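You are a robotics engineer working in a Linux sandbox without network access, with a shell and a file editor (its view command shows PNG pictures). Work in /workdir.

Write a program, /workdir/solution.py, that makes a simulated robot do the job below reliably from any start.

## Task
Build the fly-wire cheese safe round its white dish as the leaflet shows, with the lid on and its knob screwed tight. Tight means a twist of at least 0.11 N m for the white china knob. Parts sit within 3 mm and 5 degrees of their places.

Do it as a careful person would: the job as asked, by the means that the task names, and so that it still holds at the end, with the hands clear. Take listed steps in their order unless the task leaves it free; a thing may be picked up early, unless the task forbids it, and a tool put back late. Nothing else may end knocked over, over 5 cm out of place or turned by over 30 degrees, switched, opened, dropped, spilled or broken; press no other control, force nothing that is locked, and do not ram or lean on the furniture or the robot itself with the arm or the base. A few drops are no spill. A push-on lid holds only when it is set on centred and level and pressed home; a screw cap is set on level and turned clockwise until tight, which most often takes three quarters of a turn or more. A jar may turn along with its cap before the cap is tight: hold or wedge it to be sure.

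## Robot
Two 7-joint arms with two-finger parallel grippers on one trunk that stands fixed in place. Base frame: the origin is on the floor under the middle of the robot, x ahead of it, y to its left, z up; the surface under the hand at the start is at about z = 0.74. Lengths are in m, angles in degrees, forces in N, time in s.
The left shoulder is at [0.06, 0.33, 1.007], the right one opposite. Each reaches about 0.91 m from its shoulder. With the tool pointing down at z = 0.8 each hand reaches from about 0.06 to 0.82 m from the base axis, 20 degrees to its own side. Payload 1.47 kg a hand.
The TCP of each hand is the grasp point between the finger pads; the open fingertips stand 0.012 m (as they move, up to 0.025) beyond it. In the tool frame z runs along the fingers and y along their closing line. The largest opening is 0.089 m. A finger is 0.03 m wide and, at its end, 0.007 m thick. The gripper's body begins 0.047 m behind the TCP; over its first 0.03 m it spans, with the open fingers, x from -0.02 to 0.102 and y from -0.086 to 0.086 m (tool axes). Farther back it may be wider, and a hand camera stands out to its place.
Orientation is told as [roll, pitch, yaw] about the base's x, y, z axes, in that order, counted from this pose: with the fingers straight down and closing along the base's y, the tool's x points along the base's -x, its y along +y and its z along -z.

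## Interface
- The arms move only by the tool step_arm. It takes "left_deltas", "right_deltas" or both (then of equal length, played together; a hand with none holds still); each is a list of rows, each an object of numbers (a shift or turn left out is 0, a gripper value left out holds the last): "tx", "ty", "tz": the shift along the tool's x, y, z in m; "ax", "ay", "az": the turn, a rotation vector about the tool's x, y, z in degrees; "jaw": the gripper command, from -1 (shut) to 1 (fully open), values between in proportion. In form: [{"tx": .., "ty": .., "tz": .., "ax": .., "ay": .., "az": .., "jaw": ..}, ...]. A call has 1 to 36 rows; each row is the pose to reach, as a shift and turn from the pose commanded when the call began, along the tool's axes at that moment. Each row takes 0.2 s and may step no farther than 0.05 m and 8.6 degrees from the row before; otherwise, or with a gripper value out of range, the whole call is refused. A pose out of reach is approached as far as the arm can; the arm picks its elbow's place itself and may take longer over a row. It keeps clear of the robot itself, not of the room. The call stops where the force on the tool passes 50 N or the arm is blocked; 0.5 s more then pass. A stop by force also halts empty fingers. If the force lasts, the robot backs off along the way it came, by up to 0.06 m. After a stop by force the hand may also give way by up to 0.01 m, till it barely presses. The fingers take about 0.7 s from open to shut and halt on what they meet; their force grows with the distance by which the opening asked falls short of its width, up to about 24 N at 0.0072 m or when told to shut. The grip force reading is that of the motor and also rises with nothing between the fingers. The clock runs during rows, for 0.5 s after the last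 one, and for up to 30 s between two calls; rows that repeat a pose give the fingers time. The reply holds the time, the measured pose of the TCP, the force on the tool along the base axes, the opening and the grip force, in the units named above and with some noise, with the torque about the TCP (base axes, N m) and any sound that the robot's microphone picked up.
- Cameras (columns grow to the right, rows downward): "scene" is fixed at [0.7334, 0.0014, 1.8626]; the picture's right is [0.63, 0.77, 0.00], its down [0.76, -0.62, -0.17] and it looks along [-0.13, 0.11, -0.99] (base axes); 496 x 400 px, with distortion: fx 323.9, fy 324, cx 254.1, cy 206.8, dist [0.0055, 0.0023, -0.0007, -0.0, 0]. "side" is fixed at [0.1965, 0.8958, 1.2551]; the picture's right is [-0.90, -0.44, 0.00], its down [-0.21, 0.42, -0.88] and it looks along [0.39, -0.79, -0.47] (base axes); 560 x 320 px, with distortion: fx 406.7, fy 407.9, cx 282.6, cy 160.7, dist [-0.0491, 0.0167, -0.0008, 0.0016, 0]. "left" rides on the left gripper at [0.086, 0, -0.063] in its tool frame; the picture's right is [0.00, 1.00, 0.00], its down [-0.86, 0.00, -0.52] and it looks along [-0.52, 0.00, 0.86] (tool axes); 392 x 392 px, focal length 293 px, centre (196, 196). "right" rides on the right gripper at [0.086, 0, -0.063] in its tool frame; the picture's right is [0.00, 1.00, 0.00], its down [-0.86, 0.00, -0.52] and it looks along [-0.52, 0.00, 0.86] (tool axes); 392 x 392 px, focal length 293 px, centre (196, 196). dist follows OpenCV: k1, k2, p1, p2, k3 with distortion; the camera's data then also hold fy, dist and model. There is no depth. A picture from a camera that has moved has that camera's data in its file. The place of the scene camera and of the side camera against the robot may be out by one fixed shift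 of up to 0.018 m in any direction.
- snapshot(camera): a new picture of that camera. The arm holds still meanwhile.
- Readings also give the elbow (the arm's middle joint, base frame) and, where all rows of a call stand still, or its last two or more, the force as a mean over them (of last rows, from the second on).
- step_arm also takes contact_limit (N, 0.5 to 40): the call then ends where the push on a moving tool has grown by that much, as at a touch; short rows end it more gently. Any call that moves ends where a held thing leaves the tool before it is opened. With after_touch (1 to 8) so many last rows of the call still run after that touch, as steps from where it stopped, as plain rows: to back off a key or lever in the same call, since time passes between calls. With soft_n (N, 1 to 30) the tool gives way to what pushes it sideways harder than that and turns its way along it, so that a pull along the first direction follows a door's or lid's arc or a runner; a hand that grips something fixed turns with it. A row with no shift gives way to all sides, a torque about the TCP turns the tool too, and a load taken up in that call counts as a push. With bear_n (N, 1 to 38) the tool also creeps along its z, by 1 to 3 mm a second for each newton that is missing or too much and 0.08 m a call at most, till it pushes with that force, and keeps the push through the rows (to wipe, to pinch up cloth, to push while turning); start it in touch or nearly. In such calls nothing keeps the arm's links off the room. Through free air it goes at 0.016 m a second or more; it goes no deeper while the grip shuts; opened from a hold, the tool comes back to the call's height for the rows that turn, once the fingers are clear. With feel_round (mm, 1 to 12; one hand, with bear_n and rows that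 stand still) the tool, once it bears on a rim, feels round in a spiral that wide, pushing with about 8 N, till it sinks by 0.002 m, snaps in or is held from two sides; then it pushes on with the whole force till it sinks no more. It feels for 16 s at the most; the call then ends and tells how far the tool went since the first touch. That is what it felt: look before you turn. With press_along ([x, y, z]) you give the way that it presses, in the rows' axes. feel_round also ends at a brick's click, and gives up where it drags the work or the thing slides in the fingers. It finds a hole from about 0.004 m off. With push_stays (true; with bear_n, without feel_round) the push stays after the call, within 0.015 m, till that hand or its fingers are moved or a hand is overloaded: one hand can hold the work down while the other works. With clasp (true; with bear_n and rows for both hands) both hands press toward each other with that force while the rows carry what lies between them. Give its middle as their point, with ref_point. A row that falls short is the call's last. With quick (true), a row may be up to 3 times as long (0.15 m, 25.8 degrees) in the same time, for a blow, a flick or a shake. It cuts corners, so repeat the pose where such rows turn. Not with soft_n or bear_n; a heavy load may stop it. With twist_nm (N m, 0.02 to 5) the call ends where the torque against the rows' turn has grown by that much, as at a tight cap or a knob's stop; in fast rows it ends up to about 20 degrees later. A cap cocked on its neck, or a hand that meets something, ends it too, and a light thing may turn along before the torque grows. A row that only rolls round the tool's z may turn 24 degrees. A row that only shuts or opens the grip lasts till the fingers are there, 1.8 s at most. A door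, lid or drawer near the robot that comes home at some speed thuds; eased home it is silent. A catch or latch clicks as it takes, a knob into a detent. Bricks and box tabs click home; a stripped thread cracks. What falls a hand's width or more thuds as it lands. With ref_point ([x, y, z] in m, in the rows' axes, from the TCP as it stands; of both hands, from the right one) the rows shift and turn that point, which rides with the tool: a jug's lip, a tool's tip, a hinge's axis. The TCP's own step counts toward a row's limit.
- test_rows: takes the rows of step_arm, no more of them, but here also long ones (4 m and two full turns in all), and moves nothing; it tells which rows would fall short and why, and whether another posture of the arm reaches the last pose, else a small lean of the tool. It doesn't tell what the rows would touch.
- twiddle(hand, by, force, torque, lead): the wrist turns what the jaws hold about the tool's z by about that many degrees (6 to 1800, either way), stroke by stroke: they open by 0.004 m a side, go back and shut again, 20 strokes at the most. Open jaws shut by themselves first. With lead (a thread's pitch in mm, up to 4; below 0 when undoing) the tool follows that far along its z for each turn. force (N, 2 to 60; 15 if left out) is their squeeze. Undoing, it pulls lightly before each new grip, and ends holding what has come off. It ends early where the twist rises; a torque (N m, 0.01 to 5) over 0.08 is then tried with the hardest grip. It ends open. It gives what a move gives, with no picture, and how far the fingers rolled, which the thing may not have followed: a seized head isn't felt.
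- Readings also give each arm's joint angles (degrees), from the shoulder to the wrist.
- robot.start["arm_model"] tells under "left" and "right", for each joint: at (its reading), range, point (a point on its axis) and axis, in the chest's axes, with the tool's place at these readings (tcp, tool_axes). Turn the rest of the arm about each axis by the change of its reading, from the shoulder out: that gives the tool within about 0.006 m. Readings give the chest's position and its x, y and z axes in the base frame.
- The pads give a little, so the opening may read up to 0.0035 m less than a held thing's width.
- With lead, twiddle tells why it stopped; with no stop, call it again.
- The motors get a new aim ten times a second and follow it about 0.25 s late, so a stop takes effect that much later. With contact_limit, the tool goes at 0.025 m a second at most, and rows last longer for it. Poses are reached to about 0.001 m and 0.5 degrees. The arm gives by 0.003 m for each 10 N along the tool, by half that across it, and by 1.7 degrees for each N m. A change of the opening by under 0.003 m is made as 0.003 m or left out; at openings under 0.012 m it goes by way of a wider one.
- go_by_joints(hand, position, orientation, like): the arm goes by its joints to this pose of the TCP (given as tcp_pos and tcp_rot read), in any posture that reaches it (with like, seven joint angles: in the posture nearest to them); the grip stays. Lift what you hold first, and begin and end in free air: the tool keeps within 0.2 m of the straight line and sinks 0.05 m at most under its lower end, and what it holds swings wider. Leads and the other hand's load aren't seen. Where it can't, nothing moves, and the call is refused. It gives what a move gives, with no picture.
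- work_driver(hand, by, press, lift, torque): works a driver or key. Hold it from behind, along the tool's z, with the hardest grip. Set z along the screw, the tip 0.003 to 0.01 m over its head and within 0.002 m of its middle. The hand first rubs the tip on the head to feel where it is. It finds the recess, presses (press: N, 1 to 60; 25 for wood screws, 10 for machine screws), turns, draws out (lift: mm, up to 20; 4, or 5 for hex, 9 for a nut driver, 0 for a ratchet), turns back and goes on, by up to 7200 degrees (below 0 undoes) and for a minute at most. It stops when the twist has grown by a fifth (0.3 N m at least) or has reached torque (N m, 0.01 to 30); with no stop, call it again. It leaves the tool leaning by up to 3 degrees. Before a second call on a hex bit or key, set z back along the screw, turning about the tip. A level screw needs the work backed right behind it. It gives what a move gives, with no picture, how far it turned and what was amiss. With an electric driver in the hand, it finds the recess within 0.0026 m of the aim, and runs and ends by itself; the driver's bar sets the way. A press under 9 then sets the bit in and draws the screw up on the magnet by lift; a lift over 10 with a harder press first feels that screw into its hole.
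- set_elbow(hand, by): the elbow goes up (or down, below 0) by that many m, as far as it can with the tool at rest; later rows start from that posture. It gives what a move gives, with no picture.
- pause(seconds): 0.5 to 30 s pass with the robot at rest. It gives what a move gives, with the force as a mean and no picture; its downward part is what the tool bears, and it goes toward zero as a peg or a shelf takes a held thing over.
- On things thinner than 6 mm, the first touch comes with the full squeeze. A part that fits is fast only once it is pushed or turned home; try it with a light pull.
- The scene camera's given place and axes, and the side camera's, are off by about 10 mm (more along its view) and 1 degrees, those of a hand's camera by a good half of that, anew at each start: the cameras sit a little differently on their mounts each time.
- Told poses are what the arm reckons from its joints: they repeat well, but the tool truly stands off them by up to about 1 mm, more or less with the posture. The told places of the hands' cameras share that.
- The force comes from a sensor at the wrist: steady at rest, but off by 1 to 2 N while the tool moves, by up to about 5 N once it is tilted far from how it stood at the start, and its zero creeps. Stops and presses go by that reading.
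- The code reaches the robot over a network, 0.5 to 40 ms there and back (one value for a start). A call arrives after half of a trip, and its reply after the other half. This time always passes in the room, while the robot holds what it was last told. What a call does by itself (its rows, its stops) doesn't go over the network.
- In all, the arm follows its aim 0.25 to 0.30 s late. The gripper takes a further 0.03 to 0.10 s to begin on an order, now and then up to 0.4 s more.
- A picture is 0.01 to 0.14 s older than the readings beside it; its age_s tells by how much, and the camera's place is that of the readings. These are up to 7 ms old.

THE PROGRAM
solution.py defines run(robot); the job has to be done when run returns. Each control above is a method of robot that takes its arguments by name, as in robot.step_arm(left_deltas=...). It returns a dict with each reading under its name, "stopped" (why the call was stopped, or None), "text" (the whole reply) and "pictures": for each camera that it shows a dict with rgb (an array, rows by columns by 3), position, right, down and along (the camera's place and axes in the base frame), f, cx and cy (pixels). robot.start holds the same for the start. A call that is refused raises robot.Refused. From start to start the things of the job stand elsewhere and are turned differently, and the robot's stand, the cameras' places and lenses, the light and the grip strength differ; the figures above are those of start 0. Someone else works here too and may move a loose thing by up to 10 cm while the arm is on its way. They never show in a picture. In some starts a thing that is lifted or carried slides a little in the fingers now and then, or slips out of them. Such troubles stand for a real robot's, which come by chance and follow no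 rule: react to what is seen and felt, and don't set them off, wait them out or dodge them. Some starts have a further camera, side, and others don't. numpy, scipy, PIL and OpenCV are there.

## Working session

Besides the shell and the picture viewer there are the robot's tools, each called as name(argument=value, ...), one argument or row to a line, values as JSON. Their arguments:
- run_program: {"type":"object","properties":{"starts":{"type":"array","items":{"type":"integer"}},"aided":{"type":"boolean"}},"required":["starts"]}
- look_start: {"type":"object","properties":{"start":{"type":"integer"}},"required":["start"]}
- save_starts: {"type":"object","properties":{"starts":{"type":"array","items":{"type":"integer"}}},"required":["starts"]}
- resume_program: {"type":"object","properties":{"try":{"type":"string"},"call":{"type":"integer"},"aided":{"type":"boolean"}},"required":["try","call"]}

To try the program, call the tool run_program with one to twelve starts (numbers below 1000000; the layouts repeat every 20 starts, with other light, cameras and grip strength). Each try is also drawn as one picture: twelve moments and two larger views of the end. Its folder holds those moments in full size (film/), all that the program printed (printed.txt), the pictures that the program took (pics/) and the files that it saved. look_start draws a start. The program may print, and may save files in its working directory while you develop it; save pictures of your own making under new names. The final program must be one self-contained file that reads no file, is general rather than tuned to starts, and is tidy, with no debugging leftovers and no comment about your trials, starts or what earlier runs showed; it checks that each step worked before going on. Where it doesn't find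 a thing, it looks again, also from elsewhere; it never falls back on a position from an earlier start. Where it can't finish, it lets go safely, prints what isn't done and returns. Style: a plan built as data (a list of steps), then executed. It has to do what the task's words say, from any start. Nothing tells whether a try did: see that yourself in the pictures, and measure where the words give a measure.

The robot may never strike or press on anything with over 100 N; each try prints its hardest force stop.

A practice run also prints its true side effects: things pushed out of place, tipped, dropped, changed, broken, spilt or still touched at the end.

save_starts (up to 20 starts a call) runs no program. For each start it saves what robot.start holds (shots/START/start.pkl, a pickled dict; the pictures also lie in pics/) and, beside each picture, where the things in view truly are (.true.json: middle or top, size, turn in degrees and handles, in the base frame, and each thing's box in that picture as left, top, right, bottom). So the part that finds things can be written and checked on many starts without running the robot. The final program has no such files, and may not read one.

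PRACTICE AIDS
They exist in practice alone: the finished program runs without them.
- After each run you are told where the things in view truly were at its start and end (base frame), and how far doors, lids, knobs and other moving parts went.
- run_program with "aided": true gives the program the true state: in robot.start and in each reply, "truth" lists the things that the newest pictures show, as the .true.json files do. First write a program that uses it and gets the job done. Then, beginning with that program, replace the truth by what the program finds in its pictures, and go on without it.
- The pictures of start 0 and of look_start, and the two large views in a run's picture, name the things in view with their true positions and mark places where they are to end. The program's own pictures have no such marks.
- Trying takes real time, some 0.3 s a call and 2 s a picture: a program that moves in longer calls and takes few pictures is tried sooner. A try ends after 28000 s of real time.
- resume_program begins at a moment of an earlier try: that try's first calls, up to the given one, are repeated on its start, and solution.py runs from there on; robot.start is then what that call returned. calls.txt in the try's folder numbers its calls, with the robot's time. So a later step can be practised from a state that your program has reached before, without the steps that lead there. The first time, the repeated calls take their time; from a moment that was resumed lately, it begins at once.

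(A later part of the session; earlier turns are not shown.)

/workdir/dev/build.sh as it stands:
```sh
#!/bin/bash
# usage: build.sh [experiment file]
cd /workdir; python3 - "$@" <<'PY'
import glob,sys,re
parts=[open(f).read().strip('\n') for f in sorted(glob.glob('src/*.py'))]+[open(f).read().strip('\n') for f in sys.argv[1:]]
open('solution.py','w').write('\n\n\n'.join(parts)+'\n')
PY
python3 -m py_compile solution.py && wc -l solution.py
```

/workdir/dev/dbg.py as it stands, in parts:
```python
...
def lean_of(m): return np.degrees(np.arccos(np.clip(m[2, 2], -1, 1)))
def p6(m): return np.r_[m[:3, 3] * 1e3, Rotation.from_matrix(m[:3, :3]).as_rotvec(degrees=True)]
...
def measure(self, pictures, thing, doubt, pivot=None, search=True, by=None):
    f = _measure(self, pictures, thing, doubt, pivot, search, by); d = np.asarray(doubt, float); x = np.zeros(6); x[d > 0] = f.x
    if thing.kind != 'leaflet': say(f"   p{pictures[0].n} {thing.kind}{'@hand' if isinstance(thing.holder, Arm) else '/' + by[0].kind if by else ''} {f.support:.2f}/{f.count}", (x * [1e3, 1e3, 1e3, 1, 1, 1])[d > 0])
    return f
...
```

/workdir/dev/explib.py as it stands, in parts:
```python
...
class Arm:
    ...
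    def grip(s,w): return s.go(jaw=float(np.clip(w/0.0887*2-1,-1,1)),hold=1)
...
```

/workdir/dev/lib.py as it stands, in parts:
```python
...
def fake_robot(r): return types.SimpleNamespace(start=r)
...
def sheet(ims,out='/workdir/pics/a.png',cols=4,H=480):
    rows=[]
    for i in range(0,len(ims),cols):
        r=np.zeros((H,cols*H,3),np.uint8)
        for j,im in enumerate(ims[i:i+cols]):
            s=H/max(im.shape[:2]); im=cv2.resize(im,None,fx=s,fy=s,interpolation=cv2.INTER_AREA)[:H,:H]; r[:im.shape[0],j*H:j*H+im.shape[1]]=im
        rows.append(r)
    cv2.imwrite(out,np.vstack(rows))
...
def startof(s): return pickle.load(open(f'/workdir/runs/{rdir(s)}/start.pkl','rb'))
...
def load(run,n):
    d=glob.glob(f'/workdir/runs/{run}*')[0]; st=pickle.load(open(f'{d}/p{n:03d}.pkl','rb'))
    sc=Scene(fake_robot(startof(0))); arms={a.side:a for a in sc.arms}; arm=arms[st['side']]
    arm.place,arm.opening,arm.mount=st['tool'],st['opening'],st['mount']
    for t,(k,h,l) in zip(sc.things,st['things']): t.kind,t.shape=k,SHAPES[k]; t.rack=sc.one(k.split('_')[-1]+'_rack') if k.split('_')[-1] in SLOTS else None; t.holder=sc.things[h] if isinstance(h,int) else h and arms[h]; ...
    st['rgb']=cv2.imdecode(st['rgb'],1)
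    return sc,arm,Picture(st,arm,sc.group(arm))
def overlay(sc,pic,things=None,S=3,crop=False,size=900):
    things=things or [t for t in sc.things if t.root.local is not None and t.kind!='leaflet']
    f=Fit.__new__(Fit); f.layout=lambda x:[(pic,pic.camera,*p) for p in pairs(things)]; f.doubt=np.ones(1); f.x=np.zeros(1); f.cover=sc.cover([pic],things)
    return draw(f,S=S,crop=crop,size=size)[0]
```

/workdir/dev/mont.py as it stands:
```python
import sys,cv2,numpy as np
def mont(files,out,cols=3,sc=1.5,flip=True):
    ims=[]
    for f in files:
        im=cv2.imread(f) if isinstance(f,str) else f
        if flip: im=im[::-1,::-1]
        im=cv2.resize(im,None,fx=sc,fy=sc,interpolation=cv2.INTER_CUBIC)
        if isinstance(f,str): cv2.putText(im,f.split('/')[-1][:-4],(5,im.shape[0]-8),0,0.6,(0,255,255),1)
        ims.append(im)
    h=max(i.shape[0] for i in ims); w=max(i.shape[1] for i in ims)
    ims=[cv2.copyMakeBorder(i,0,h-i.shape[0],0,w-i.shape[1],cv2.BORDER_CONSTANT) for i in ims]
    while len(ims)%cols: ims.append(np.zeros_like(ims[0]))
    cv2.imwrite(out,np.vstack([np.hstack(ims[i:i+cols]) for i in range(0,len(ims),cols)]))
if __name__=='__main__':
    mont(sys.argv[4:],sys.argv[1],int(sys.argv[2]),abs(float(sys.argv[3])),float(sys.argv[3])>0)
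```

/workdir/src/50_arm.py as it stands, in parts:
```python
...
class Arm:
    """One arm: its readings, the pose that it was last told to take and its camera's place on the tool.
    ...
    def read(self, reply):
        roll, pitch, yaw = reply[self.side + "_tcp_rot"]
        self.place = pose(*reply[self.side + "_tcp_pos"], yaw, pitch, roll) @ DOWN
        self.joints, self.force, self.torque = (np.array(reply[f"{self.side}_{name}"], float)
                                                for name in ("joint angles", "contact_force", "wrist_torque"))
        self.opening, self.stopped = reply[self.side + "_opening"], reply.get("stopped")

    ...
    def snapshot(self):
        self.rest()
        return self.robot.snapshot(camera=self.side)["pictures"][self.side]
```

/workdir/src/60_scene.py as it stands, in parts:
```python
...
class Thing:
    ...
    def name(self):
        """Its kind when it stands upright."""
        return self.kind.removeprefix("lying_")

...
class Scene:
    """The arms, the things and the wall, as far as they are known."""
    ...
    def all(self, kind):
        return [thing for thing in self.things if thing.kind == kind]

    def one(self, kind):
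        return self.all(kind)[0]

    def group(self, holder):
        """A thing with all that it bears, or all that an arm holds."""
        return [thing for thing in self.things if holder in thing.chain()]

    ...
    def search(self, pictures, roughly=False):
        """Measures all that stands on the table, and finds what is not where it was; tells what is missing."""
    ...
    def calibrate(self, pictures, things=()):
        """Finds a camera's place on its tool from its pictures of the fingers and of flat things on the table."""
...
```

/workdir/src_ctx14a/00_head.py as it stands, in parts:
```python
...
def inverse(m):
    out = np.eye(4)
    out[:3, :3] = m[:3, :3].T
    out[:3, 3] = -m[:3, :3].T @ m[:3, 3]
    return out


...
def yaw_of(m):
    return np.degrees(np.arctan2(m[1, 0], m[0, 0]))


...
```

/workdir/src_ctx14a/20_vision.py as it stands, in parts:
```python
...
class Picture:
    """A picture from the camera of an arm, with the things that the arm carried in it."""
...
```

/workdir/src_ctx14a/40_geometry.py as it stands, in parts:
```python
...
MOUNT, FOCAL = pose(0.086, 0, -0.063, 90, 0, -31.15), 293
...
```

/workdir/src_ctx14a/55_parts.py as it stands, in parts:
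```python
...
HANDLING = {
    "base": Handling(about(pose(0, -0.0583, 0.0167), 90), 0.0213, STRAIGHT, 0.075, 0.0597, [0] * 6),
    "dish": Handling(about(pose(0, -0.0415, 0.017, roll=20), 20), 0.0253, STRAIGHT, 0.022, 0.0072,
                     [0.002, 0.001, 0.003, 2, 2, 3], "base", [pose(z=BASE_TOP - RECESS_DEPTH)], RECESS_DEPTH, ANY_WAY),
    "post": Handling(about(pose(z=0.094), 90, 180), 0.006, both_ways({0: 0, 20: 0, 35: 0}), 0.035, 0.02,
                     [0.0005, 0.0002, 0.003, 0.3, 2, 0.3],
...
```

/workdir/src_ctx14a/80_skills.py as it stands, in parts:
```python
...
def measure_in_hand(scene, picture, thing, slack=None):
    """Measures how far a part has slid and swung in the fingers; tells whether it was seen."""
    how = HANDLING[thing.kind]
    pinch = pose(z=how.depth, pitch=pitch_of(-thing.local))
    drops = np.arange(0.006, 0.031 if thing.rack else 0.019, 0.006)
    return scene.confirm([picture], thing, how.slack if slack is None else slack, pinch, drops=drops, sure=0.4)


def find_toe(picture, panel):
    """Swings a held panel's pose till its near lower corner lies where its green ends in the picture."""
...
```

resume_program(
  try="072_start153",
  call=237,
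)

```text
start 153: the program ran to its end; ended at 355 s after 10 calls; force stops 0; side effects: cs panel1 is still touched; picture: runs/073_start153/film.png
truly, at the start (base frame, m): oak safe base middle [0.686, -0.046, 0.751], turned -92.0 degrees; grooved corner post middle [0.525, 0.228, 0.811], turned -101.0 degrees; fly-wire panel middle [0.709, 0.173, 0.798], turned -70.0 degrees; grooved corner post middle [0.515, 0.175, 0.811], turned -11.0 degrees; fly-wire panel middle [0.752, 0.189, 0.798], turned -70.0 degrees; grooved corner post middle [0.504, 0.122, 0.811], turned -101.0 degrees; fly-wire panel middle [0.796, 0.205, 0.798], turned -70.0 degrees; grooved corner post middle [0.493, 0.069, 0.811], turned 169.0 degrees; fly-wire panel middle [0.839, 0.221, 0.798], turned -70.0 degrees; white cheese dish middle [0.62, 0.388, 0.754], turned 1.0 degrees; square top frame middle [0.535, -0.315, 0.747], turned 6.0 degrees; green safe lid middle [0.748, -0.27, 0.759], turned -7.0 degrees; white china knob middle [0.739, -0.487, 0.754], turned -64.0 degrees; post rack middle [0.509, 0.148, 0.751], turned -101.0 degrees; panel rack middle [0.774, 0.197, 0.75], turned -70.0 degrees
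truly, at the end (base frame, m): oak safe base middle [0.568, -0.067, 0.751], turned -92.0 degrees; grooved corner post middle [0.638, -0.141, 0.811], turned 88.0 degrees; fly-wire panel middle [0.64, -0.068, 0.814], turned -92.0 degrees; grooved corner post middle [0.642, 0.003, 0.811], turned 178.0 degrees; fly-wire panel middle [0.719, 0.188, 0.945], turned -56.0 degrees; grooved corner post middle [0.494, -0.136, 0.811], turned -2.0 degrees; fly-wire panel middle [0.758, 0.215, 0.798], turned -56.0 degrees; grooved corner post middle [0.498, 0.007, 0.811], turned -92.0 degrees; fly-wire panel middle [0.796, 0.24, 0.798], turned -56.0 degrees; white cheese dish middle [0.569, -0.067, 0.77], turned -61.0 degrees; square top frame middle [0.535, -0.315, 0.747], turned 6.0 degrees; green safe lid middle [0.748, -0.27, 0.759], turned -7.0 degrees; white china knob middle [0.739, -0.487, 0.754], turned -64.0 degrees; living room light switch middle [0.6, -0.587, 1.15], slid to -0.0 (shut 0.0, open 0.003); panel rack middle [0.738, 0.201, 0.75], turned -56.0 degrees; post rack middle [0.509, 0.148, 0.751], turned -101.0 degrees
truly, parts that move: living room light switch slides from 0 (shut) to 3 (open) mm: -0 at the start, -0 to -0 on the way, -0 at the end
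341    REFUSED it found no way there; nothing moved [0.54, -0.13, 1.068] [46.0, 40.0, 0.0, 45.0, -6.0, 89.0, -136.0]
344    swing l [11, 36, -2, 64, 7, 75, 132] -> [28, 38, -1, 55, 1, 82, -2]
344    REFUSED it found no way there; nothing moved [0.54, -0.13, 1.068] [46.0, 40.0, 0.0, 45.0, -6.0, 89.0, -136.0]
346    swing l [28, 38, 0, 55, 0, 82, -2] -> [37, 39, 0, 50, -3, 85, -69]
348    swing l [37, 39, 0, 50, -3, 86, -69] -> [46, 40, 0, 45, -6, 89, -136]
348    swing l [28, 38, 0, 55, 0, 82, -2] -> [46, 40, 0, 45, -6, 89, -136]
348    swing l [11, 36, -2, 64, 7, 75, 132] -> [46, 40, 0, 45, -6, 89, -136]
True 0.0056
348    REFUSED it found no way there; nothing moved [0.711, 0.201, 0.995] [11.0, 36.0, -2.0, 64.0, 7.0, 75.0, 132.0]
348    REFUSED it found no way there; nothing moved [0.649, 0.018, 1.031] [27.0, 38.0, 1.0, 54.0, -1.0, 82.0, -2.0]
350    swing l [44, 41, 4, 44, -9, 90, -135] -> [36, 39, 3, 49, -5, 86, -68]
352    swing l [37, 40, 0, 48, -3, 86, -69] -> [27, 38, 1, 54, -1, 82, -2]
352    swing l [44, 41, 4, 44, -9, 90, -135] -> [27, 38, 1, 54, -1, 82, -2]
356    swing l [28, 38, 0, 54, 0, 82, -2] -> [11, 36, -2, 64, 7, 75, 132]
356    swing l [44, 41, 4, 44, -9, 90, -135] -> [11, 36, -2, 64, 7, 75, 132]
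True 0.0056
```

View /workdir/runs/070_start155/film.png

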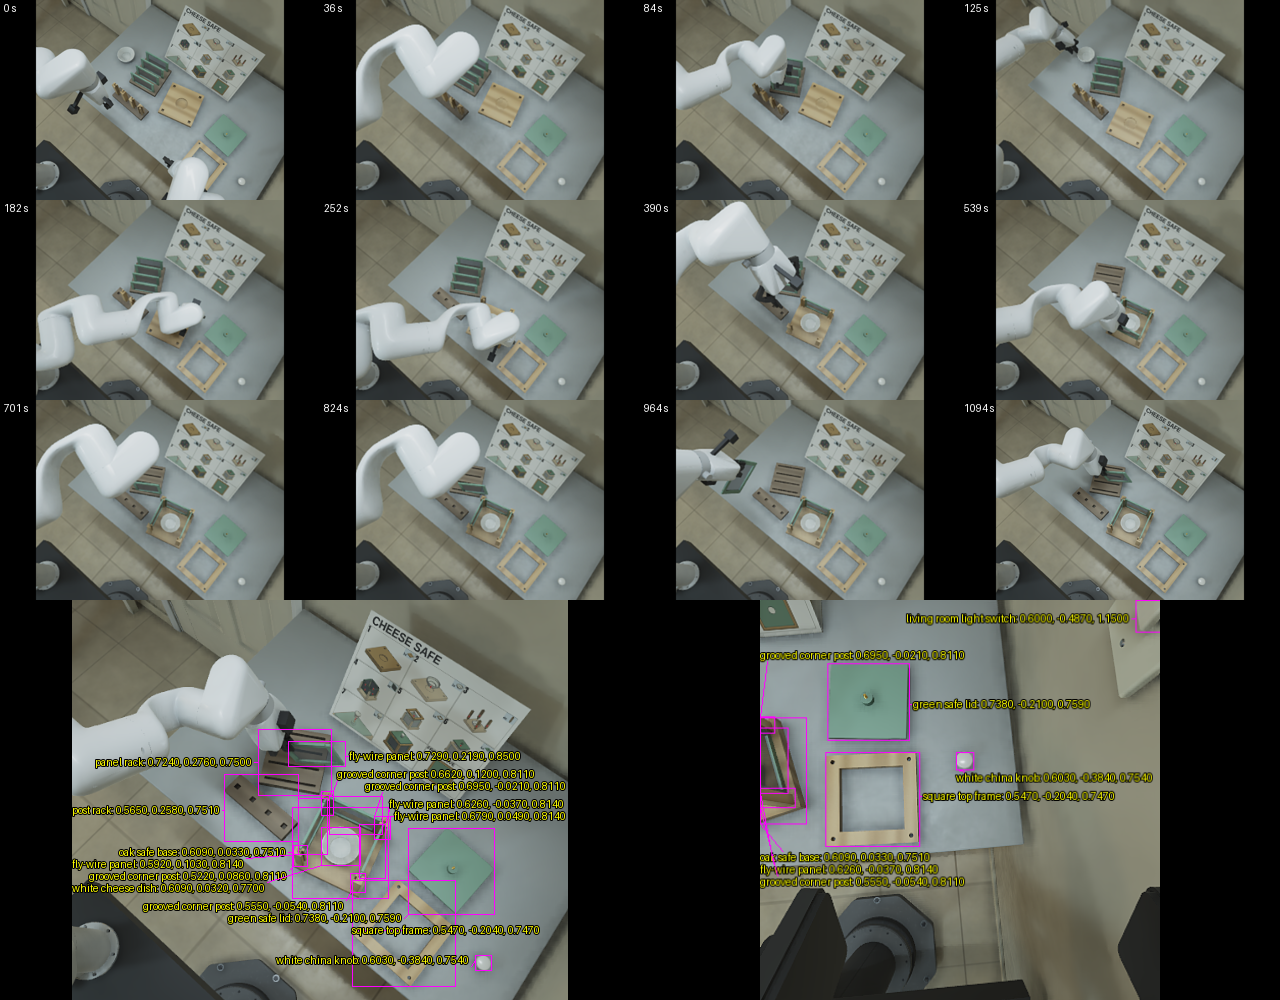

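```bash
cd /workdir && ls runs/070_start155/pics | wc -l; ls runs/070_start155/pics | grep png | tail -75 | tr '\n' ' '; grep -c snapshot runs/070_start155/calls.txt; grep snapshot runs/070_start155/calls.txt | tail -62 | awk '{printf "%s@%d ", $1,$2}'
```

```text
328
501_right.png 505_left.png 509_left.png 516_left.png 521_left.png 528_left.png 532_left.png 541_left.png 544_left.png 547_left.png 553_right.png 556_right.png 559_right.png 564_left.png 570_left.png 576_left.png 580_left.png 585_left.png 590_left.png 600_left.png 604_left.png 618_left.png 622_left.png 627_left.png 632_left.png 642_left.png 645_left.png 649_left.png 654_right.png 657_right.png 660_right.png 665_left.png 671_left.png 676_left.png 681_left.png 685_left.png 690_left.png 695_left.png 702_left.png 706_left.png 711_left.png 716_left.png 725_left.png 728_left.png 731_left.png 734_left.png 739_right.png 742_right.png 745_right.png 749_left.png 752_left.png 756_left.png 759_left.png 762_left.png 767_right.png 770_right.png 773_right.png 777_left.png 780_left.png 783_left.png 786_left.png 790_left.png 795_right.png 798_right.png 801_right.png 805_left.png 809_left.png 817_left.png 820_left.png 823_left.png 826_left.png 832_right.png 835_right.png 838_right.png 842_left.png 160
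514@727 520@734 525@743 529@747 534@751 539@755 549@767 553@772 565@791 569@794 574@799 579@803 589@816 592@819 595@825 600@831 603@836 606@841 611@853 617@861 621@869 626@878 630@882 635@887 640@891 647@897 651@901 656@905 661@909 669@917 672@922 675@925 678@931 683@938 686@942 689@947 693@958 696@960 699@965 702@968 705@974 710@980 713@984 716@989 720@999 723@1002 726@1006 729@1010 732@1015 737@1021 740@1025 743@1030 747@1041 751@1046 759@1055 762@1059 765@1063 768@1068 773@1074 776@1078 779@1083 783@1093 
```

```bash
cd /workdir && ls runs/070_start155/pics | grep png | head -90 | tail -45 | tr '\n' ' '; echo; grep snapshot runs/070_start155/calls.txt | head -100 | tail -55 | awk '{printf "%s@%d ", $1,$2}'
```

```text
263_left.png 268_left.png 275_left.png 288_left.png 292_left.png 301_left.png 305_left.png 308_left.png 313_right.png 316_right.png 320_right.png 325_left.png 331_left.png 336_left.png 340_left.png 348_left.png 353_left.png 359_left.png 364_left.png 368_left.png 375_left.png 380_left.png 387_left.png 391_left.png 395_left.png 402_left.png 406_left.png 414_left.png 418_left.png 425_left.png 429_left.png 438_left.png 442_left.png 449_left.png 453_left.png 460_left.png 464_left.png 472_left.png 476_left.png 483_left.png 486_left.png 489_left.png 495_right.png 498_right.png 501_right.png 
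254@374 263@387 266@390 269@396 274@402 277@407 280@412 285@425 291@433 295@442 299@447 306@460 311@469 317@477 321@484 325@488 332@501 337@508 343@515 347@521 351@526 358@533 362@537 369@545 373@549 380@557 384@561 392@571 396@574 403@582 407@586 414@594 418@598 425@605 429@609 436@618 439@622 442@627 447@633 450@637 453@642 457@653 461@657 468@664 472@668 479@674 483@678 492@691 495@694 498@699 503@705 506@709 509@714 514@727 520@734 
```

```bash
cd /workdir && python3 - <<'E'
import cv2,numpy as np
ns=[380,387,391,395,402,406,414,418,425,429,438,442,449,453,460,464,472,476,505,509]
ims=[]
for n in ns:
    im=cv2.imread(f'runs/070_start155/pics/{n}_left.png'); im=cv2.resize(im,(320,320)); cv2.putText(im,str(n),(4,18),0,.6,(0,255,255),2); ims.append(im)
cv2.imwrite('pics/a.png',np.vstack([np.hstack(ims[i:i+5]) for i in range(0,20,5)]))
E
```

```text
(no output)
```

View /workdir/pics/a.png

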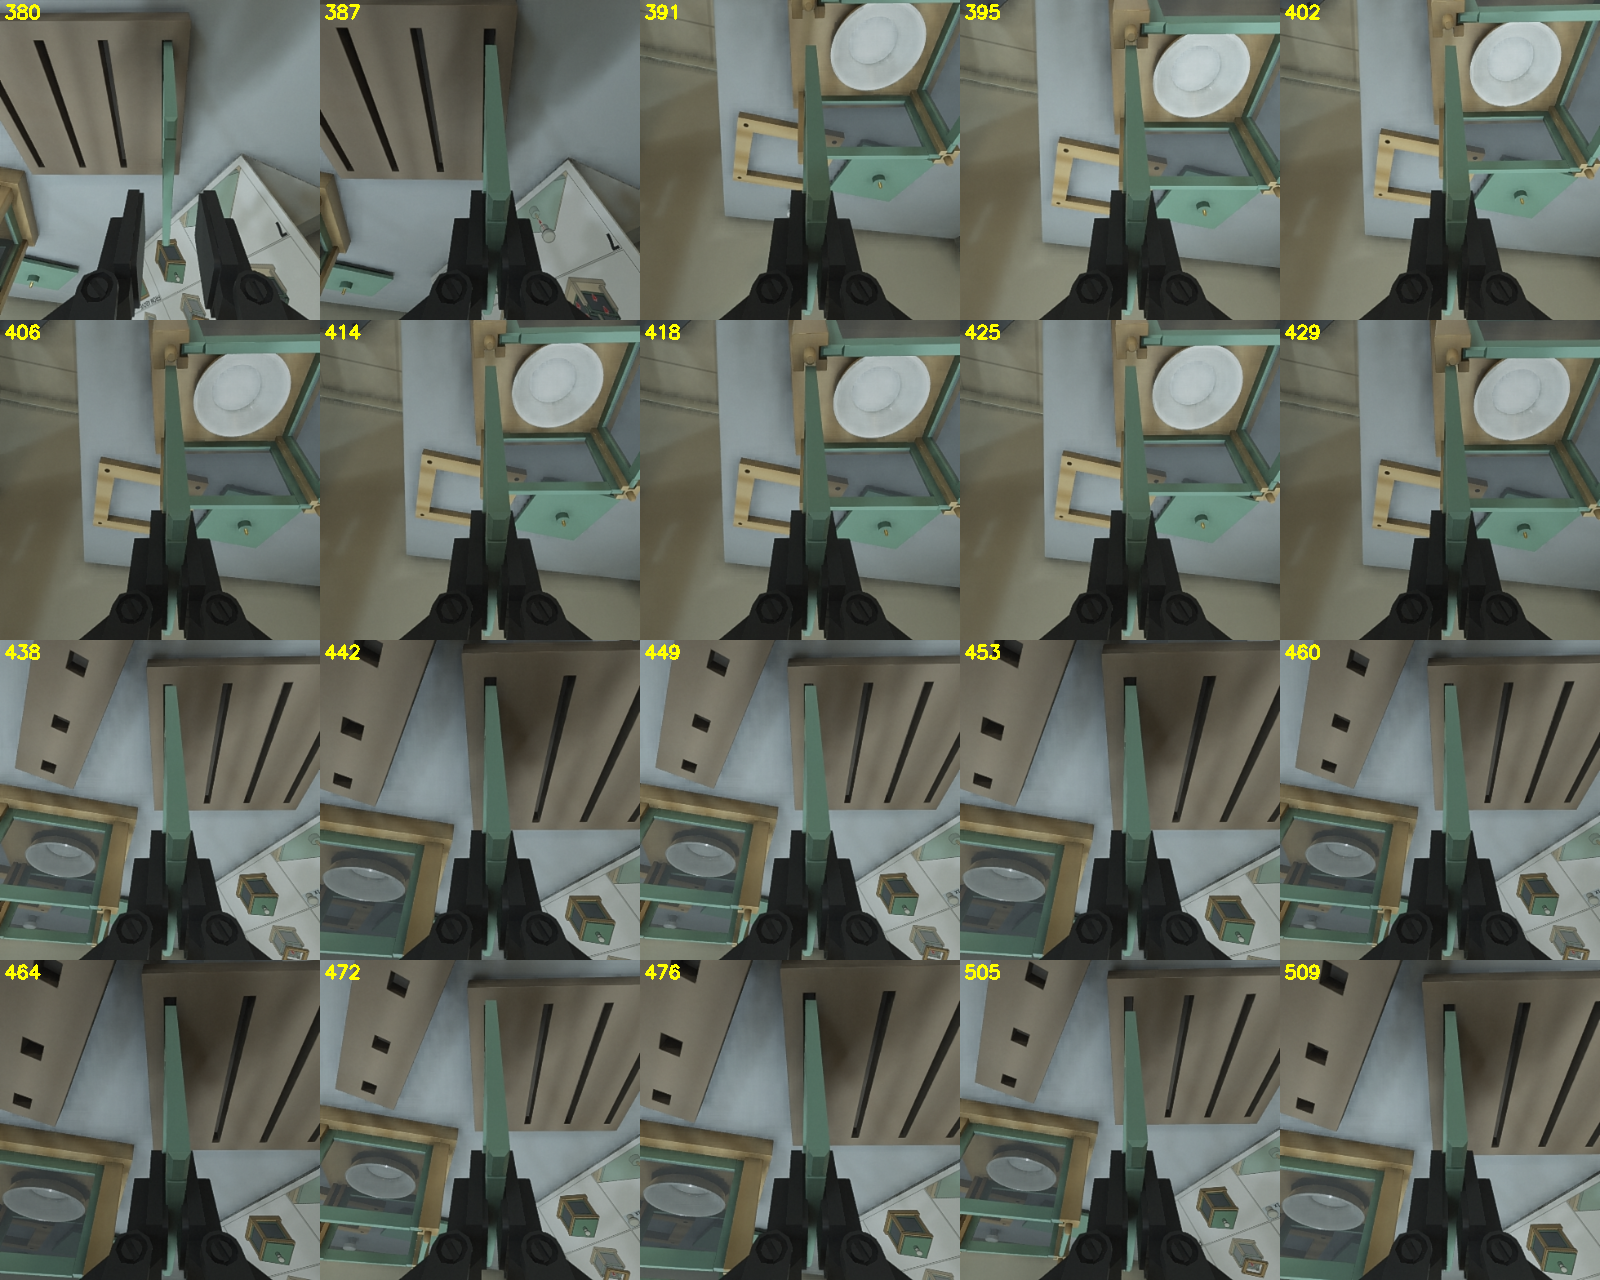

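```bash
cd /workdir && sed -n 345,400p runs/070_start155/calls.txt | awk '{printf "%s@%.1f:%s ", $1,$2,substr($4,1,4)}'; cat runs/070_start155/pics/395_left.json | tr -d ' \n' | cut -c1-600; cat > dev/expQ.py <<'E'
def run(robot):
    arm = Arm(robot, 'left')
    print(p6(arm.place), yaw_of(arm.place), lean_of(arm.place), 'F', arm.force, 'T', arm.torque * 100, arm.opening, robot.start['stopped'])
    r = robot.snapshot(camera='left')
    for t in r.get('truth', []):
        if 'panel' in t['name'] or 'post' in t['name']: print({k: v for k, v in t.items() if k != 'box'})
E
dev/build.sh dev/dbg.py dev/expQ.py
```

```text
345@520.6:go_b 346@521.6:paus 347@521.6:snap 348@523.8:step 349@525.2:step 350@526.2:paus 351@526.2:snap 352@527.5:step 353@528.9:step 354@530.1:step 355@531.6:step 356@532.7:step 357@533.7:paus 358@533.7:snap 359@535.7:step 360@536.9:step 361@537.9:paus 362@537.9:snap 363@539.1:step 364@540.6:step 365@541.8:step 366@543.4:step 367@544.4:step 368@545.4:paus 369@545.4:snap 370@547.4:step 371@548.7:step 372@549.7:paus 373@549.7:snap 374@551.0:step 375@552.5:step 376@553.7:step 377@555.2:step 378@556.3:step 379@557.3:paus 380@557.3:snap 381@559.3:step 382@560.7:step 383@561.7:paus 384@561.7:snap 385@563.0:step 386@564.3:step 387@565.5:step 388@567.0:step 389@568.9:go_b 390@570.0:go_b 391@571.0:paus 392@571.0:snap 393@572.7:step 394@573.8:step 395@574.8:paus 396@574.8:snap 397@576.0:step 398@577.7:step 399@578.8:step 400@580.4:step {"position":[0.5121,0.1361,1.0117],"right":[0.9771,0.2127,-0.0042],"down":[0.1506,-0.6774,0.7201],"along":[0.1503,-0.7041,-0.694],"f":293.3,"cx":196.0,"cy":196.0,"age_s":0.045}
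1968 solution.py
```

resume_program(
  try="070_start155",
  call=365,
  aided=true,
)

```text
start 155: the program ran to its end; ended at 542 s after 1 calls; force stops 0; side effects: cs panel3 is still touched; picture: runs/074_start155/film.png
truly, at the start (base frame, m): oak safe base middle [0.727, 0.053, 0.751], turned 104.0 degrees; grooved corner post middle [0.568, 0.339, 0.811], turned -92.0 degrees; fly-wire panel middle [0.679, 0.267, 0.798], turned -82.0 degrees; grooved corner post middle [0.566, 0.285, 0.811], turned -2.0 degrees; fly-wire panel middle [0.725, 0.273, 0.798], turned -82.0 degrees; grooved corner post middle [0.564, 0.231, 0.811], turned -92.0 degrees; fly-wire panel middle [0.77, 0.279, 0.798], turned -82.0 degrees; grooved corner post middle [0.563, 0.177, 0.811], turned 178.0 degrees; fly-wire panel middle [0.816, 0.286, 0.798], turned -82.0 degrees; white cheese dish middle [0.76, 0.461, 0.754], turned 58.0 degrees; square top frame middle [0.547, -0.204, 0.747], turned -3.0 degrees; green safe lid middle [0.738, -0.21, 0.759], turned -6.0 degrees; white china knob middle [0.603, -0.384, 0.754], turned -172.0 degrees; post rack middle [0.565, 0.258, 0.751], turned -92.0 degrees; panel rack middle [0.747, 0.276, 0.75], turned -82.0 degrees
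truly, at the end (base frame, m): oak safe base middle [0.609, 0.033, 0.751], turned 104.0 degrees; grooved corner post middle [0.695, -0.021, 0.812], turned 104.0 degrees; fly-wire panel middle [0.679, 0.049, 0.814], turned -77.0 degrees; grooved corner post middle [0.662, 0.119, 0.811], turned -166.0 degrees; fly-wire panel middle [0.626, -0.038, 0.814], turned 13.0 degrees; grooved corner post middle [0.555, -0.055, 0.812], turned 14.0 degrees; fly-wire panel middle [0.592, 0.103, 0.814], turned -167.0 degrees; grooved corner post middle [0.522, 0.086, 0.811], turned -76.0 degrees; fly-wire panel middle [0.537, 0.015, 0.919], turned -78.0 degrees; white cheese dish middle [0.609, 0.032, 0.77], turned -20.0 degrees; square top frame middle [0.547, -0.204, 0.747], turned -3.0 degrees; green safe lid middle [0.738, -0.21, 0.759], turned -6.0 degrees; white china knob middle [0.603, -0.384, 0.754], turned -172.0 degrees; living room light switch middle [0.6, -0.487, 1.15], slid to -0.0 (shut 0.0, open 0.003); post rack middle [0.565, 0.258, 0.751], turned -92.0 degrees; panel rack middle [0.724, 0.276, 0.75], turned -62.0 degrees
truly, parts that move: living room light switch slides from 0 (shut) to 3 (open) mm: -0 at the start, -0 to -0 on the way, -0 at the end
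[531.9  36.8 968.7 105.9 129.9 -13.9] 101.60000000000001 164.79871527855002 F [-0.4  0.4  0.6] T [-5. -3.  2.] 0.0056 stopped in row 3 (left hand): the force on the tool changed by as much as was asked; the commanded pose now lies on the row's line, as far along as the tool got
{'name': 'grooved corner post', 'centre': [0.695, -0.021, 0.812], 'size': [0.02, 0.02, 0.131], 'yaw': 104.0, 'tilt': 0, 'foot_top_z': [0.746, 0.877]}
{'name': 'fly-wire panel', 'centre': [0.679, 0.049, 0.814], 'size': [0.133, 0.006, 0.104], 'yaw': -77.0, 'tilt': 0, 'foot_top_z': [0.762, 0.866]}
{'name': 'grooved corner post', 'centre': [0.662, 0.119, 0.811], 'size': [0.02, 0.02, 0.131], 'yaw': -166.0, 'tilt': 0, 'foot_top_z': [0.746, 0.877]}
{'name': 'fly-wire panel', 'centre': [0.626, -0.038, 0.814], 'size': [0.133, 0.006, 0.104], 'yaw': 13.0, 'tilt': 0, 'foot_top_z': [0.762, 0.866]}
{'name': 'grooved corner post', 'centre': [0.555, -0.055, 0.812], 'size': [0.02, 0.02, 0.131], 'yaw': 14.0, 'tilt': 1, 'foot_top_z': [0.746, 0.877]}
{'name': 'fly-wire panel', 'centre': [0.592, 0.103, 0.814], 'size': [0.133, 0.006, 0.104], 'yaw': -167.0, 'tilt': 0, 'foot_top_z': [0.762, 0.866]}
{'name': 'grooved corner post', 'centre': [0.522, 0.086, 0.811], 'size': [0.02, 0.02, 0.131], 'yaw': -76.0, 'tilt': 0, 'foot_top_z': [0.746, 0.877]}
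{'name': 'fly-wire panel', 'centre': [0.537, 0.015, 0.919], 'size': [0.133, 0.006, 0.104], 'yaw': -78.0, 'tilt': 0, 'foot_top_z': [0.866, 0.972]}
{'name': 'post rack', 'centre': [0.565, 0.258, 0.751], 'size': [0.2, 0.06, 0.022], 'yaw': -92.0, 'tilt': 0, 'foot_top_z': [0.74, 0.762]}
{'name': 'panel rack', 'centre': [0.724, 0.276, 0.75], 'size': [0.16, 0.17, 0.02], 'yaw': -62.0, 'tilt': 0, 'foot_top_z': [0.74, 0.76]}
```

```bash
cd /workdir && sed -n 1,200p src/20_vision.py
```

```text
# ------------------------------------------------------------------------------------- pictures

class Picture:
    """A picture from the camera of an arm, with the things that the arm carried in it."""

    def __init__(self, data, arm, load=()):
        self.rgb, self.arm, self.tool = np.asarray(data["rgb"]), arm, arm.place
        self.focal, self.centre = data["f"], np.array([data["cx"], data["cy"]]) - 0.5
        self.fingers, self.load = finger_shape(arm.opening), {thing: thing.place for thing in load}
        colours = cv2.cvtColor(self.rgb.astype(np.float32), cv2.COLOR_RGB2YCrCb) * np.float32([1, 2, 2])
        self.colours = cv2.GaussianBlur(colours, (0, 0), 0.7)
        steps = np.linalg.norm(self.colours[1:] - self.colours[:-1], axis=2)
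        self.grain = max(1.0, float(np.median(steps)))

    @property
    def camera(self):
        return self.tool @ self.arm.mount

    def hand(self, without=()):
        """The fingers and their load, as (shape, pose) pairs."""
        return [(self.fingers, self.tool)] + [(t.shape, place) for t, place in self.load.items() if t not in without]

    def pixels(self, seen):
        """Where points given in the camera's frame show."""
        return seen[..., :2] / np.maximum(seen[..., 2:], 1e-3) * self.focal + self.centre

    def project(self, points):
        return self.pixels(carry(inverse(self.camera), points))

    def inside(self, pixels, border=2):
        return ((pixels > border) & (pixels < np.array(self.rgb.shape[1::-1]) - 1 - border)).all(-1)

    def edges(self, pixels, normals, reach):
        """Across lines, at half pixels out to `reach`: where the colour's steps lie, and how steep they are."""
        offsets = np.arange(-reach - 1, reach + 1.25, 0.5)
        line = pixels[:, None] + normals[:, None] * offsets[:, None]
        along = (normals[:, ::-1] * (-1, 1))[:, None]
        runs = sum(sample(self.colours, line + k * along, cv2.INTER_CUBIC) for k in (-1.2, 0, 1.2)) / 3
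        steep = np.linalg.norm(runs[:, 2:] - runs[:, :-2], axis=2) / self.grain
        left, middle, right = steep[:, :-2], steep[:, 1:-1], steep[:, 2:]
        exact = np.clip(0.25 * (left - right) / np.minimum(left - 2 * middle + right, -1e-6), -0.5, 0.5)
        return offsets[2:-2] + exact, middle * (middle >= right) * (middle > left)


def clearness(steep):
    return np.clip((steep - 1.3) / 2, 0, 1)


def sample(image, pixels, way=cv2.INTER_LINEAR):
    pixels = np.clip(pixels, -1e4, 1e4).astype(np.float32)
    return cv2.remap(image, pixels[..., 0], pixels[..., 1], way, borderMode=cv2.BORDER_REPLICATE)


def hidden(points, eye, things):
    """Which points lie behind the blocks of (shape, pose) pairs."""
    covered = np.zeros(len(points), bool)
    for shape, place in things:
        back = inverse(place)
        start = carry(back, points)
        way = carry(back, eye) - start
        way = np.where(np.abs(way) < 1e-9, 1e-9, way)[:, None]
        middle, half = shape.blocks[:, 0] - start[:, None], shape.blocks[:, 1] - 0.0006
        a, b = (middle - half) / way, (middle + half) / way
        enter, leave = np.minimum(a, b).max(2), np.maximum(a, b).min(2)
        covered |= ((leave > np.maximum(enter, 0)) & (enter < 1)).any(1)
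    return covered


class Fit:
    """Fits shapes to the edges in pictures.

    `layout(x)` gives a (picture, camera, shape, pose) row for each sight, and `doubt` tells how far
    each entry of x may be from zero. `cover` tells, for each picture, what else may hide something.
    """

    def __init__(self, layout, doubt, cover, search=True):
        self.layout, self.doubt, self.cover = layout, np.array(doubt, float), cover
        self.x = np.zeros(len(self.doubt))
        self.support, self.count = 0.0, 0
        for width in (1.0, 0.35) if search else ():
            self.scan(width)
        for reach in (3.0, 2.0, 1.5, 1.5):
            self.refine(reach)

    @property
    def merit(self):
        """By how many points the lines on edges outweigh those that are not."""
        return (self.support - 0.6) * self.count

    @property
    def nearness(self):
        """The share of the lines that have an edge within about a millimetre."""
        near = []
        for (picture, pixels, normals, _), (_, camera, _, place) in zip(self.lines(), self.layout(self.x)):
            if len(pixels):
                offsets, steep = picture.edges(pixels, normals, 4)
                leeway = 0.8 + 0.001 * picture.focal / apart(camera, place)[0]
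                near.extend((clearness(steep) * (np.abs(offsets) < leeway)).max(1))
        return np.mean(near)

    def lines(self):
        """The lines in view: picture, pixels, normals and how far each entry of x moves them."""
        rows = self.layout(self.x)
        steps = [self.layout(self.x + step) for step in np.diag(self.doubt * 1e-3)]
        for i, (picture, camera, shape, place) in enumerate(rows):
            points, ways = shape.outline(carry(inverse(place), camera[:3, 3]), picture.focal)
            things = [(s, p) for other, _, s, p in rows if other is picture] + self.cover[picture]
            if shape is not picture.fingers:
                things = [(s, p) for s, p in things if not (shape.hollow and s is shape)]
                shown = ~hidden(carry(place, points), camera[:3, 3], things)
                points, ways = points[shown], ways[shown]
            seen = inverse(camera) @ place
            shown = picture.inside(picture.pixels(carry(seen, points)), 3)
            points, ways = points[shown], ways[shown]
            pixels = picture.pixels(carry(seen, points))
            normals = unit(picture.pixels(carry(seen, points + 1e-4 * ways)) - pixels)[:, ::-1] * (-1, 1)
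            moved = [picture.pixels(carry(inverse(step[i][1]) @ step[i][3], points)) for step in steps]
            yield picture, pixels, normals, np.array([((m - pixels) * normals).sum(1) for m in moved]).T * 1e3

    def scan(self, width):
        """Tries many values of x at once and keeps the one that lays most lines on edges."""
        lines = [line for line in self.lines() if len(line[1])]
        if not lines:
            return
        slopes = np.concatenate([line[3] for line in lines]).astype(np.float32)
        reach = int(np.clip(2.5 * width * np.percentile(np.linalg.norm(slopes, axis=1), 90), 3, 60))
        steep = np.concatenate([picture.edges(pixels, normals, reach)[1] for picture, pixels, normals, _ in lines])
        pick = np.arange(0, len(steep), 1 + len(steep) // 400)
        marks = np.pad(clearness(steep[pick]) * (0.7 + 0.3 * steep[pick] / (steep[pick] + 6)), ((0, 0), (8, 8)))
        index = np.arange(marks.shape[1])
        random, now = np.random.default_rng(0), self.x / self.doubt
        best = np.zeros((1, len(now)))
        for size, blur in ((1.0, 0.06), (0.4, 0.035), (0.15, 0.02), (0.05, 0.01), (0.02, 0.005)):
            tries = random.normal(size=(4000, len(now))) * size * width + best[random.integers(len(best), size=4000)]
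            tries = np.concatenate([best, tries]).astype(np.float32)
            bell = np.exp(-0.5 * ((index - index[:, None]) / max(1.2, 2 * blur * reach)) ** 2)
            near = np.minimum(marks @ bell, 1).astype(np.float32)
            at = np.clip(np.rint(2 * (tries @ slopes[pick].T + reach) + 8), 0, len(index) - 1).astype(int)
            score = near[np.arange(len(pick)), at].mean(1) - 0.003 * ((tries + now) ** 2).sum(1)
            best = tries[np.argsort(-score)[:40]]
        self.x = self.x + best[0] * self.doubt

    def refine(self, reach):
        """Moves the lines onto the nearest edges, by robust least squares."""
        slopes, misses, found = [], [], []
        for picture, pixels, normals, slope in self.lines():
            if len(pixels):
                offsets, steep = picture.edges(pixels, normals, reach)
                at = np.arange(len(pixels)), (np.sqrt(steep) * np.exp(-(offsets / (reach + 0.5)) ** 2)).argmax(1)
                misses.append(offsets[at])
                found.append(clearness(steep[at]))
                slopes.append(slope)
        if not slopes:
            return
        slopes, misses, found = map(np.concatenate, (slopes, misses, found))
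        now, step = self.x / self.doubt, np.zeros(len(self.x))
        for _ in range(6):
            weights = 2 * found / (1 + ((misses - slopes @ step) / (0.25 * reach)) ** 2)
            normal = slopes.T @ (weights[:, None] * slopes) + np.eye(len(step))
            step = np.linalg.solve(normal, slopes.T @ (weights * misses) - now)
        self.x = self.x + step * self.doubt
        good = found * (np.abs(misses - slopes @ step) < 0.8)
        self.support, self.count = good.mean(), len(good)
```

```bash
cd /workdir && ls runs/070_start155/pics | grep png | head -46 | tr '\n' ' '; grep -n "def panel" -A28 src/10_shapes.py | head -60; grep -h "panel@hand" runs/072*/log.txt | head -30
```

```text
000_left.png 000_right.png 000_scene.png 000_side.png 021_left.png 026_left.png 031_left.png 037_right.png 040_right.png 044_right.png 051_left.png 061_left.png 068_left.png 080_left.png 086_left.png 093_left.png 099_left.png 104_left.png 111_left.png 116_left.png 123_left.png 129_left.png 133_left.png 141_left.png 147_left.png 152_left.png 158_left.png 162_left.png 166_left.png 174_left.png 179_left.png 186_left.png 191_left.png 195_left.png 202_left.png 208_left.png 212_left.png 219_left.png 223_left.png 227_left.png 235_left.png 240_left.png 247_left.png 251_left.png 255_left.png 263_left.png 291    p41 panel@hand 0.61/148 [ 0.2  0.4  0.  -0.  -0.2]
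291    p41 panel@hand 0.72/151 [ 0.3  1.3 -0.1  0.7 -0.1]
291    p41 panel@hand 0.69/153 [ 0.4  1.3 -0.1  0.7  0. ]
291    p41 panel@hand 0.72/151 [ 0.3 -4.7 -0.1  0.7 -0.1]
291    p41 panel@hand 0.52/144 [-0.  -2.5 -0.   3.6  0.2]
291    p41 panel@hand 0.49/144 [-0.1 -1.5 -0.   1.9  0.1]
291    p41 panel@hand 0.29/146 [ 0.1  0.3 -0.   2.3  0.1]
291    p41 panel@hand 0.35/124 [ 0.1  3.9 -0.   3.7  0.2]
296    p42 panel@hand 0.74/155 [-0.  -0.1  0.  -0.   0.1]
296    p42 panel@hand 0.75/155 [-0.  -0.1  0.  -0.   0.1]
296    p42 panel@hand 0.73/157 [ 0.  -0.1  0.  -0.   0.1]
296    p42 panel@hand 0.73/155 [-0.  -6.1  0.  -0.   0.1]
296    p42 panel@hand 0.58/146 [-0.2  0.4 -0.1  3.6  0.2]
296    p42 panel@hand 0.53/145 [-0.2 -1.1 -0.1  2.4  0.2]
296    p42 panel@hand 0.44/122 [-0.1 -2.8 -0.1  1.6  0.1]
296    p42 panel@hand 0.41/125 [-0.1  3.  -0.1  2.5  0.2]
299    p43 panel@hand 0.72/156 [ 0.  0. -0.  0.  0.]
299    p43 panel@hand 0.72/155 [ 0.  0. -0.  0.  0.]
299    p43 panel@hand 0.72/157 [0. 0. 0. 0. 0.]
299    p43 panel@hand 0.72/155 [ 0. -6. -0.  0.  0.]
299    p43 panel@hand 0.53/121 [-0.  -4.9 -0.1  1.   0.1]
299    p43 panel@hand 0.42/113 [-0.1 -3.3 -0.1  2.1  0.1]
299    p43 panel@hand 0.41/112 [-0.  -1.3 -0.1  2.5  0.2]
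299    p43 panel@hand 0.38/116 [-0.1  2.5 -0.1  2.9  0.2]
337    p47 panel@hand 0.69/129 [ 0.1 -0.1 -0.   0.1  0.1]
337    p47 panel@hand 0.69/129 [ 0.1 -0.1 -0.   0.1  0.1]
337    p47 panel@hand 0.71/164 [ 0.8  4.6 -0.7  4.5  0.9]
337    p47 panel@hand 0.69/129 [ 0.1 -6.1 -0.   0.1  0.1]
337    p47 panel@hand 0.54/147 [ 0.2 -2.9 -0.  -1.6 -0.1]
337    p47 panel@hand 0.48/148 [-0.2 -5.  -0.   2.3  0.3]
```

```bash
cd /workdir/dev && cat > y1.py <<'E'
from lib import *
D='/workdir/runs/070_start155/pics/'
sc=Scene(fake_robot(startof(0))); arms={a.side:a for a in sc.arms}
def pic(name,opening,load=()):
    j=json.load(open(D+name+'.json')); arm=arms[name.split('_')[1]]
    cam=np.eye(4); cam[:3,:3]=np.array([j['right'],j['down'],j['along']]).T; cam[:3,3]=j['position']
    u,_,v=np.linalg.svd(cam[:3,:3]); cam[:3,:3]=u@v
    arm.place=cam@inverse(MOUNT); arm.opening=opening
    j['rgb']=cv2.imread(D+name+'.png')[:,:,::-1].copy(); return Picture(j,arm,sc.group(arm))
views=[[pic(n,0.0888) for n in ns] for ns in (('021_left','026_left','031_left'),('037_right','040_right','044_right'))]
for p in views: sc.calibrate(p)
sc.search(sum(views,[]),roughly=True)
for p in views: sc.calibrate(p,[sc.one(k) for k in ('base','frame','lid')])
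pickle.dump([a.mount for a in sc.arms],open('/tmp/m155.pkl','wb'))
print(inverse(MOUNT)@sc.arms[0].mount)
E
python3 y1.py; cat > y2.py <<'E'
from lib import *
src=open('y1.py').read(); exec(src[src.index("D="):src.index("views=")])
for a,m in zip(sc.arms,pickle.load(open('/tmp/m155.pkl','rb'))): a.mount=m
np.set_printoptions(precision=1)
_m=Scene.measure
def measure(self,pictures,thing,doubt,pivot=None,search=True,by=None):
    f=_m(self,pictures,thing,doubt,pivot,search,by); d=np.asarray(doubt,float); x=np.zeros(6); x[d>0]=f.x
    if VERB: print(f"     {f.support:.2f}/{f.count}",(x*[1e3,1e3,1e3,1,1,1]))
    return f
Scene.measure=measure; VERB=len(sys.argv)>1
arm=sc.arms[0]; t=sc.all('panel')[3]; how=HANDLING['panel']; grip=how.grips[2]; t.holder=arm; t.local=inverse(grip); ims=[]
for n in (387,391,395,402,406,414):
    p=pic(f'{n}_left',0.0056); ok=measure_in_hand(sc,p,t); d=grip@t.local
    print(n,ok,'tool yaw %.1f'%yaw_of(arm.place),d[:3,3]*1e3,Rotation.from_matrix(d[:3,:3]).as_rotvec(degrees=True))
    if n>387: find_toe(p,t)
    ims.append(overlay(sc,p,[t],crop=True))
sheet(ims,cols=6,H=300)
E
python3 y2.py v
```

```text
[[ 1.      0.008  -0.0046 -0.0049]
 [-0.008   1.     -0.0057  0.003 ]
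 [ 0.0046  0.0057  1.      0.0022]
 [ 0.      0.      0.      1.    ]]
     0.60/148 [ 0.   0.  -0.3 -0.  -0.2 -0.1]
     0.66/149 [ 0.  -0.  -0.6  0.  -0.1 -0.2]
     0.71/159 [ 0.   0.9  4.1 -1.1  5.   0.5]
     0.66/149 [ 0.  -0.  -6.6  0.  -0.1 -0.2]
     0.59/153 [ 0.  -0.1 -3.4  0.2  3.4  0.4]
     0.50/144 [ 0.  -0.1 -0.5  0.   1.5  0. ]
     0.47/143 [ 0.   0.  -3.5  0.   0.9  0. ]
     0.45/143 [ 0.   0.  -4.7  0.   0.1 -0.1]
387 True tool yaw 118.6 [-8.5  0.3 -5.5] [-0.5  5.   1.2]
     0.47/162 [ 0.   0.  -0.2 -0.2 -0.3 -0. ]
     0.60/168 [ 0.  -0.1 -4.  -0.1 -4.9 -0.4]
     0.68/176 [ 0.   0.  -4.   0.  -5.  -0.6]
     0.55/151 [ 0.  -0.1 -3.9 -0.1  5.4  0.3]
     0.54/160 [ 0.   0.   2.2 -0.1  2.4  0.3]
     0.54/159 [ 0.   0.1 -3.6 -0.1  2.2  0.3]
     0.39/159 [ 0.   0.1 -4.7 -0.   0.8  0.2]
     0.41/162 [ 0.   0.1  2.4  0.1 -1.1  0.1]
391 True tool yaw 102.2 [ 0.6  1.3 -0.1] [-0.   0.1  1.1]
     0.65/163 [ 0.  -0.1  0.2 -0.1 -0.  -0.2]
     0.66/163 [ 0.  -0.1  0.2 -0.1 -0.  -0.2]
     0.70/168 [ 0.   0.1  4.8 -0.3  5.3  0.5]
     0.65/164 [ 0.  -0.1 -5.8 -0.1 -0.  -0.2]
     0.67/161 [ 0.  -0.  -2.  -0.2  3.5  0.3]
     0.62/161 [ 0.  -0.  -3.4 -0.2  2.4  0.2]
     0.63/161 [ 0.   0.  -9.2 -0.2  2.2  0.2]
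     0.55/161 [ 0.   0.1 -7.9 -0.1  0.9  0.2]
395 True tool yaw 102.3 [-8.4  0.6 -6.4] [-0.5  5.4  1.4]
     0.46/168 [ 0.  -0.2 -0.4  0.2 -0.  -0.2]
     0.62/171 [ 0.  -0.1  2.6 -0.   5.7  0.1]
     0.61/168 [ 0.  -0.1  2.6 -0.   5.7  0.2]
     0.63/168 [ 0.  -0.1 -4.2  0.   4.9  0.1]
     0.60/163 [ 0.   0.1 -3.7 -0.2  3.7 -0. ]
     0.58/165 [ 0.   0.1 -1.7 -0.   2.1 -0.1]
     0.58/165 [ 0.   0.1 -3.3  0.1  1.2 -0.1]
     0.58/165 [ 0.   0.1 -9.2  0.1  1.1 -0.1]
402 True tool yaw 101.7 [-8.7  0.6 -6.1] [-0.5  6.   1.5]
     0.54/168 [ 0.  -0.1  0.1  0.2 -0.1 -0.2]
     0.60/163 [ 0.   0.   2.6 -0.   3.9 -0. ]
     0.65/166 [ 0.   0.   3.7 -0.1  5.6  0. ]
     0.56/161 [ 0.   0.1  4.7 -0.   3.6 -0.1]
     0.62/150 [ 0.   0.1 -0.9 -0.1  4.8  0.1]
     0.58/159 [ 0.   0.1 -5.9 -0.   2.9 -0.1]
     0.51/162 [ 0.   0.1 -3.2  0.1  1.1 -0.1]
     0.47/152 [0.  0.  1.  0.1 4.7 0.1]
406 True tool yaw 101.9 [-8.9  0.9 -6.9] [-0.4  6.5  1.6]
     0.53/167 [ 0.  -0.   0.1  0.2 -0.2 -0.3]
     0.59/173 [ 0.  -0.   3.4  0.1  5.3  0.2]
     0.66/158 [ 0.   0.1  5.5 -0.   8.6  0.5]
     0.65/162 [ 0.   0.  -2.9  0.   5.1  0.2]
     0.57/143 [ 0.   0.1  0.2 -0.   2.2 -0. ]
     0.61/144 [ 0.   0.2 -1.4 -0.1  1.2 -0.1]
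     0.56/133 [ 0.   0.1 -2.8  0.   0.3 -0.2]
     0.58/141 [ 0.   0.2 -9.7  0.   0.9 -0.1]
414 True tool yaw 101.9 [-14.2   0.4  -9.9] [-0.6 10.   1.7]
```

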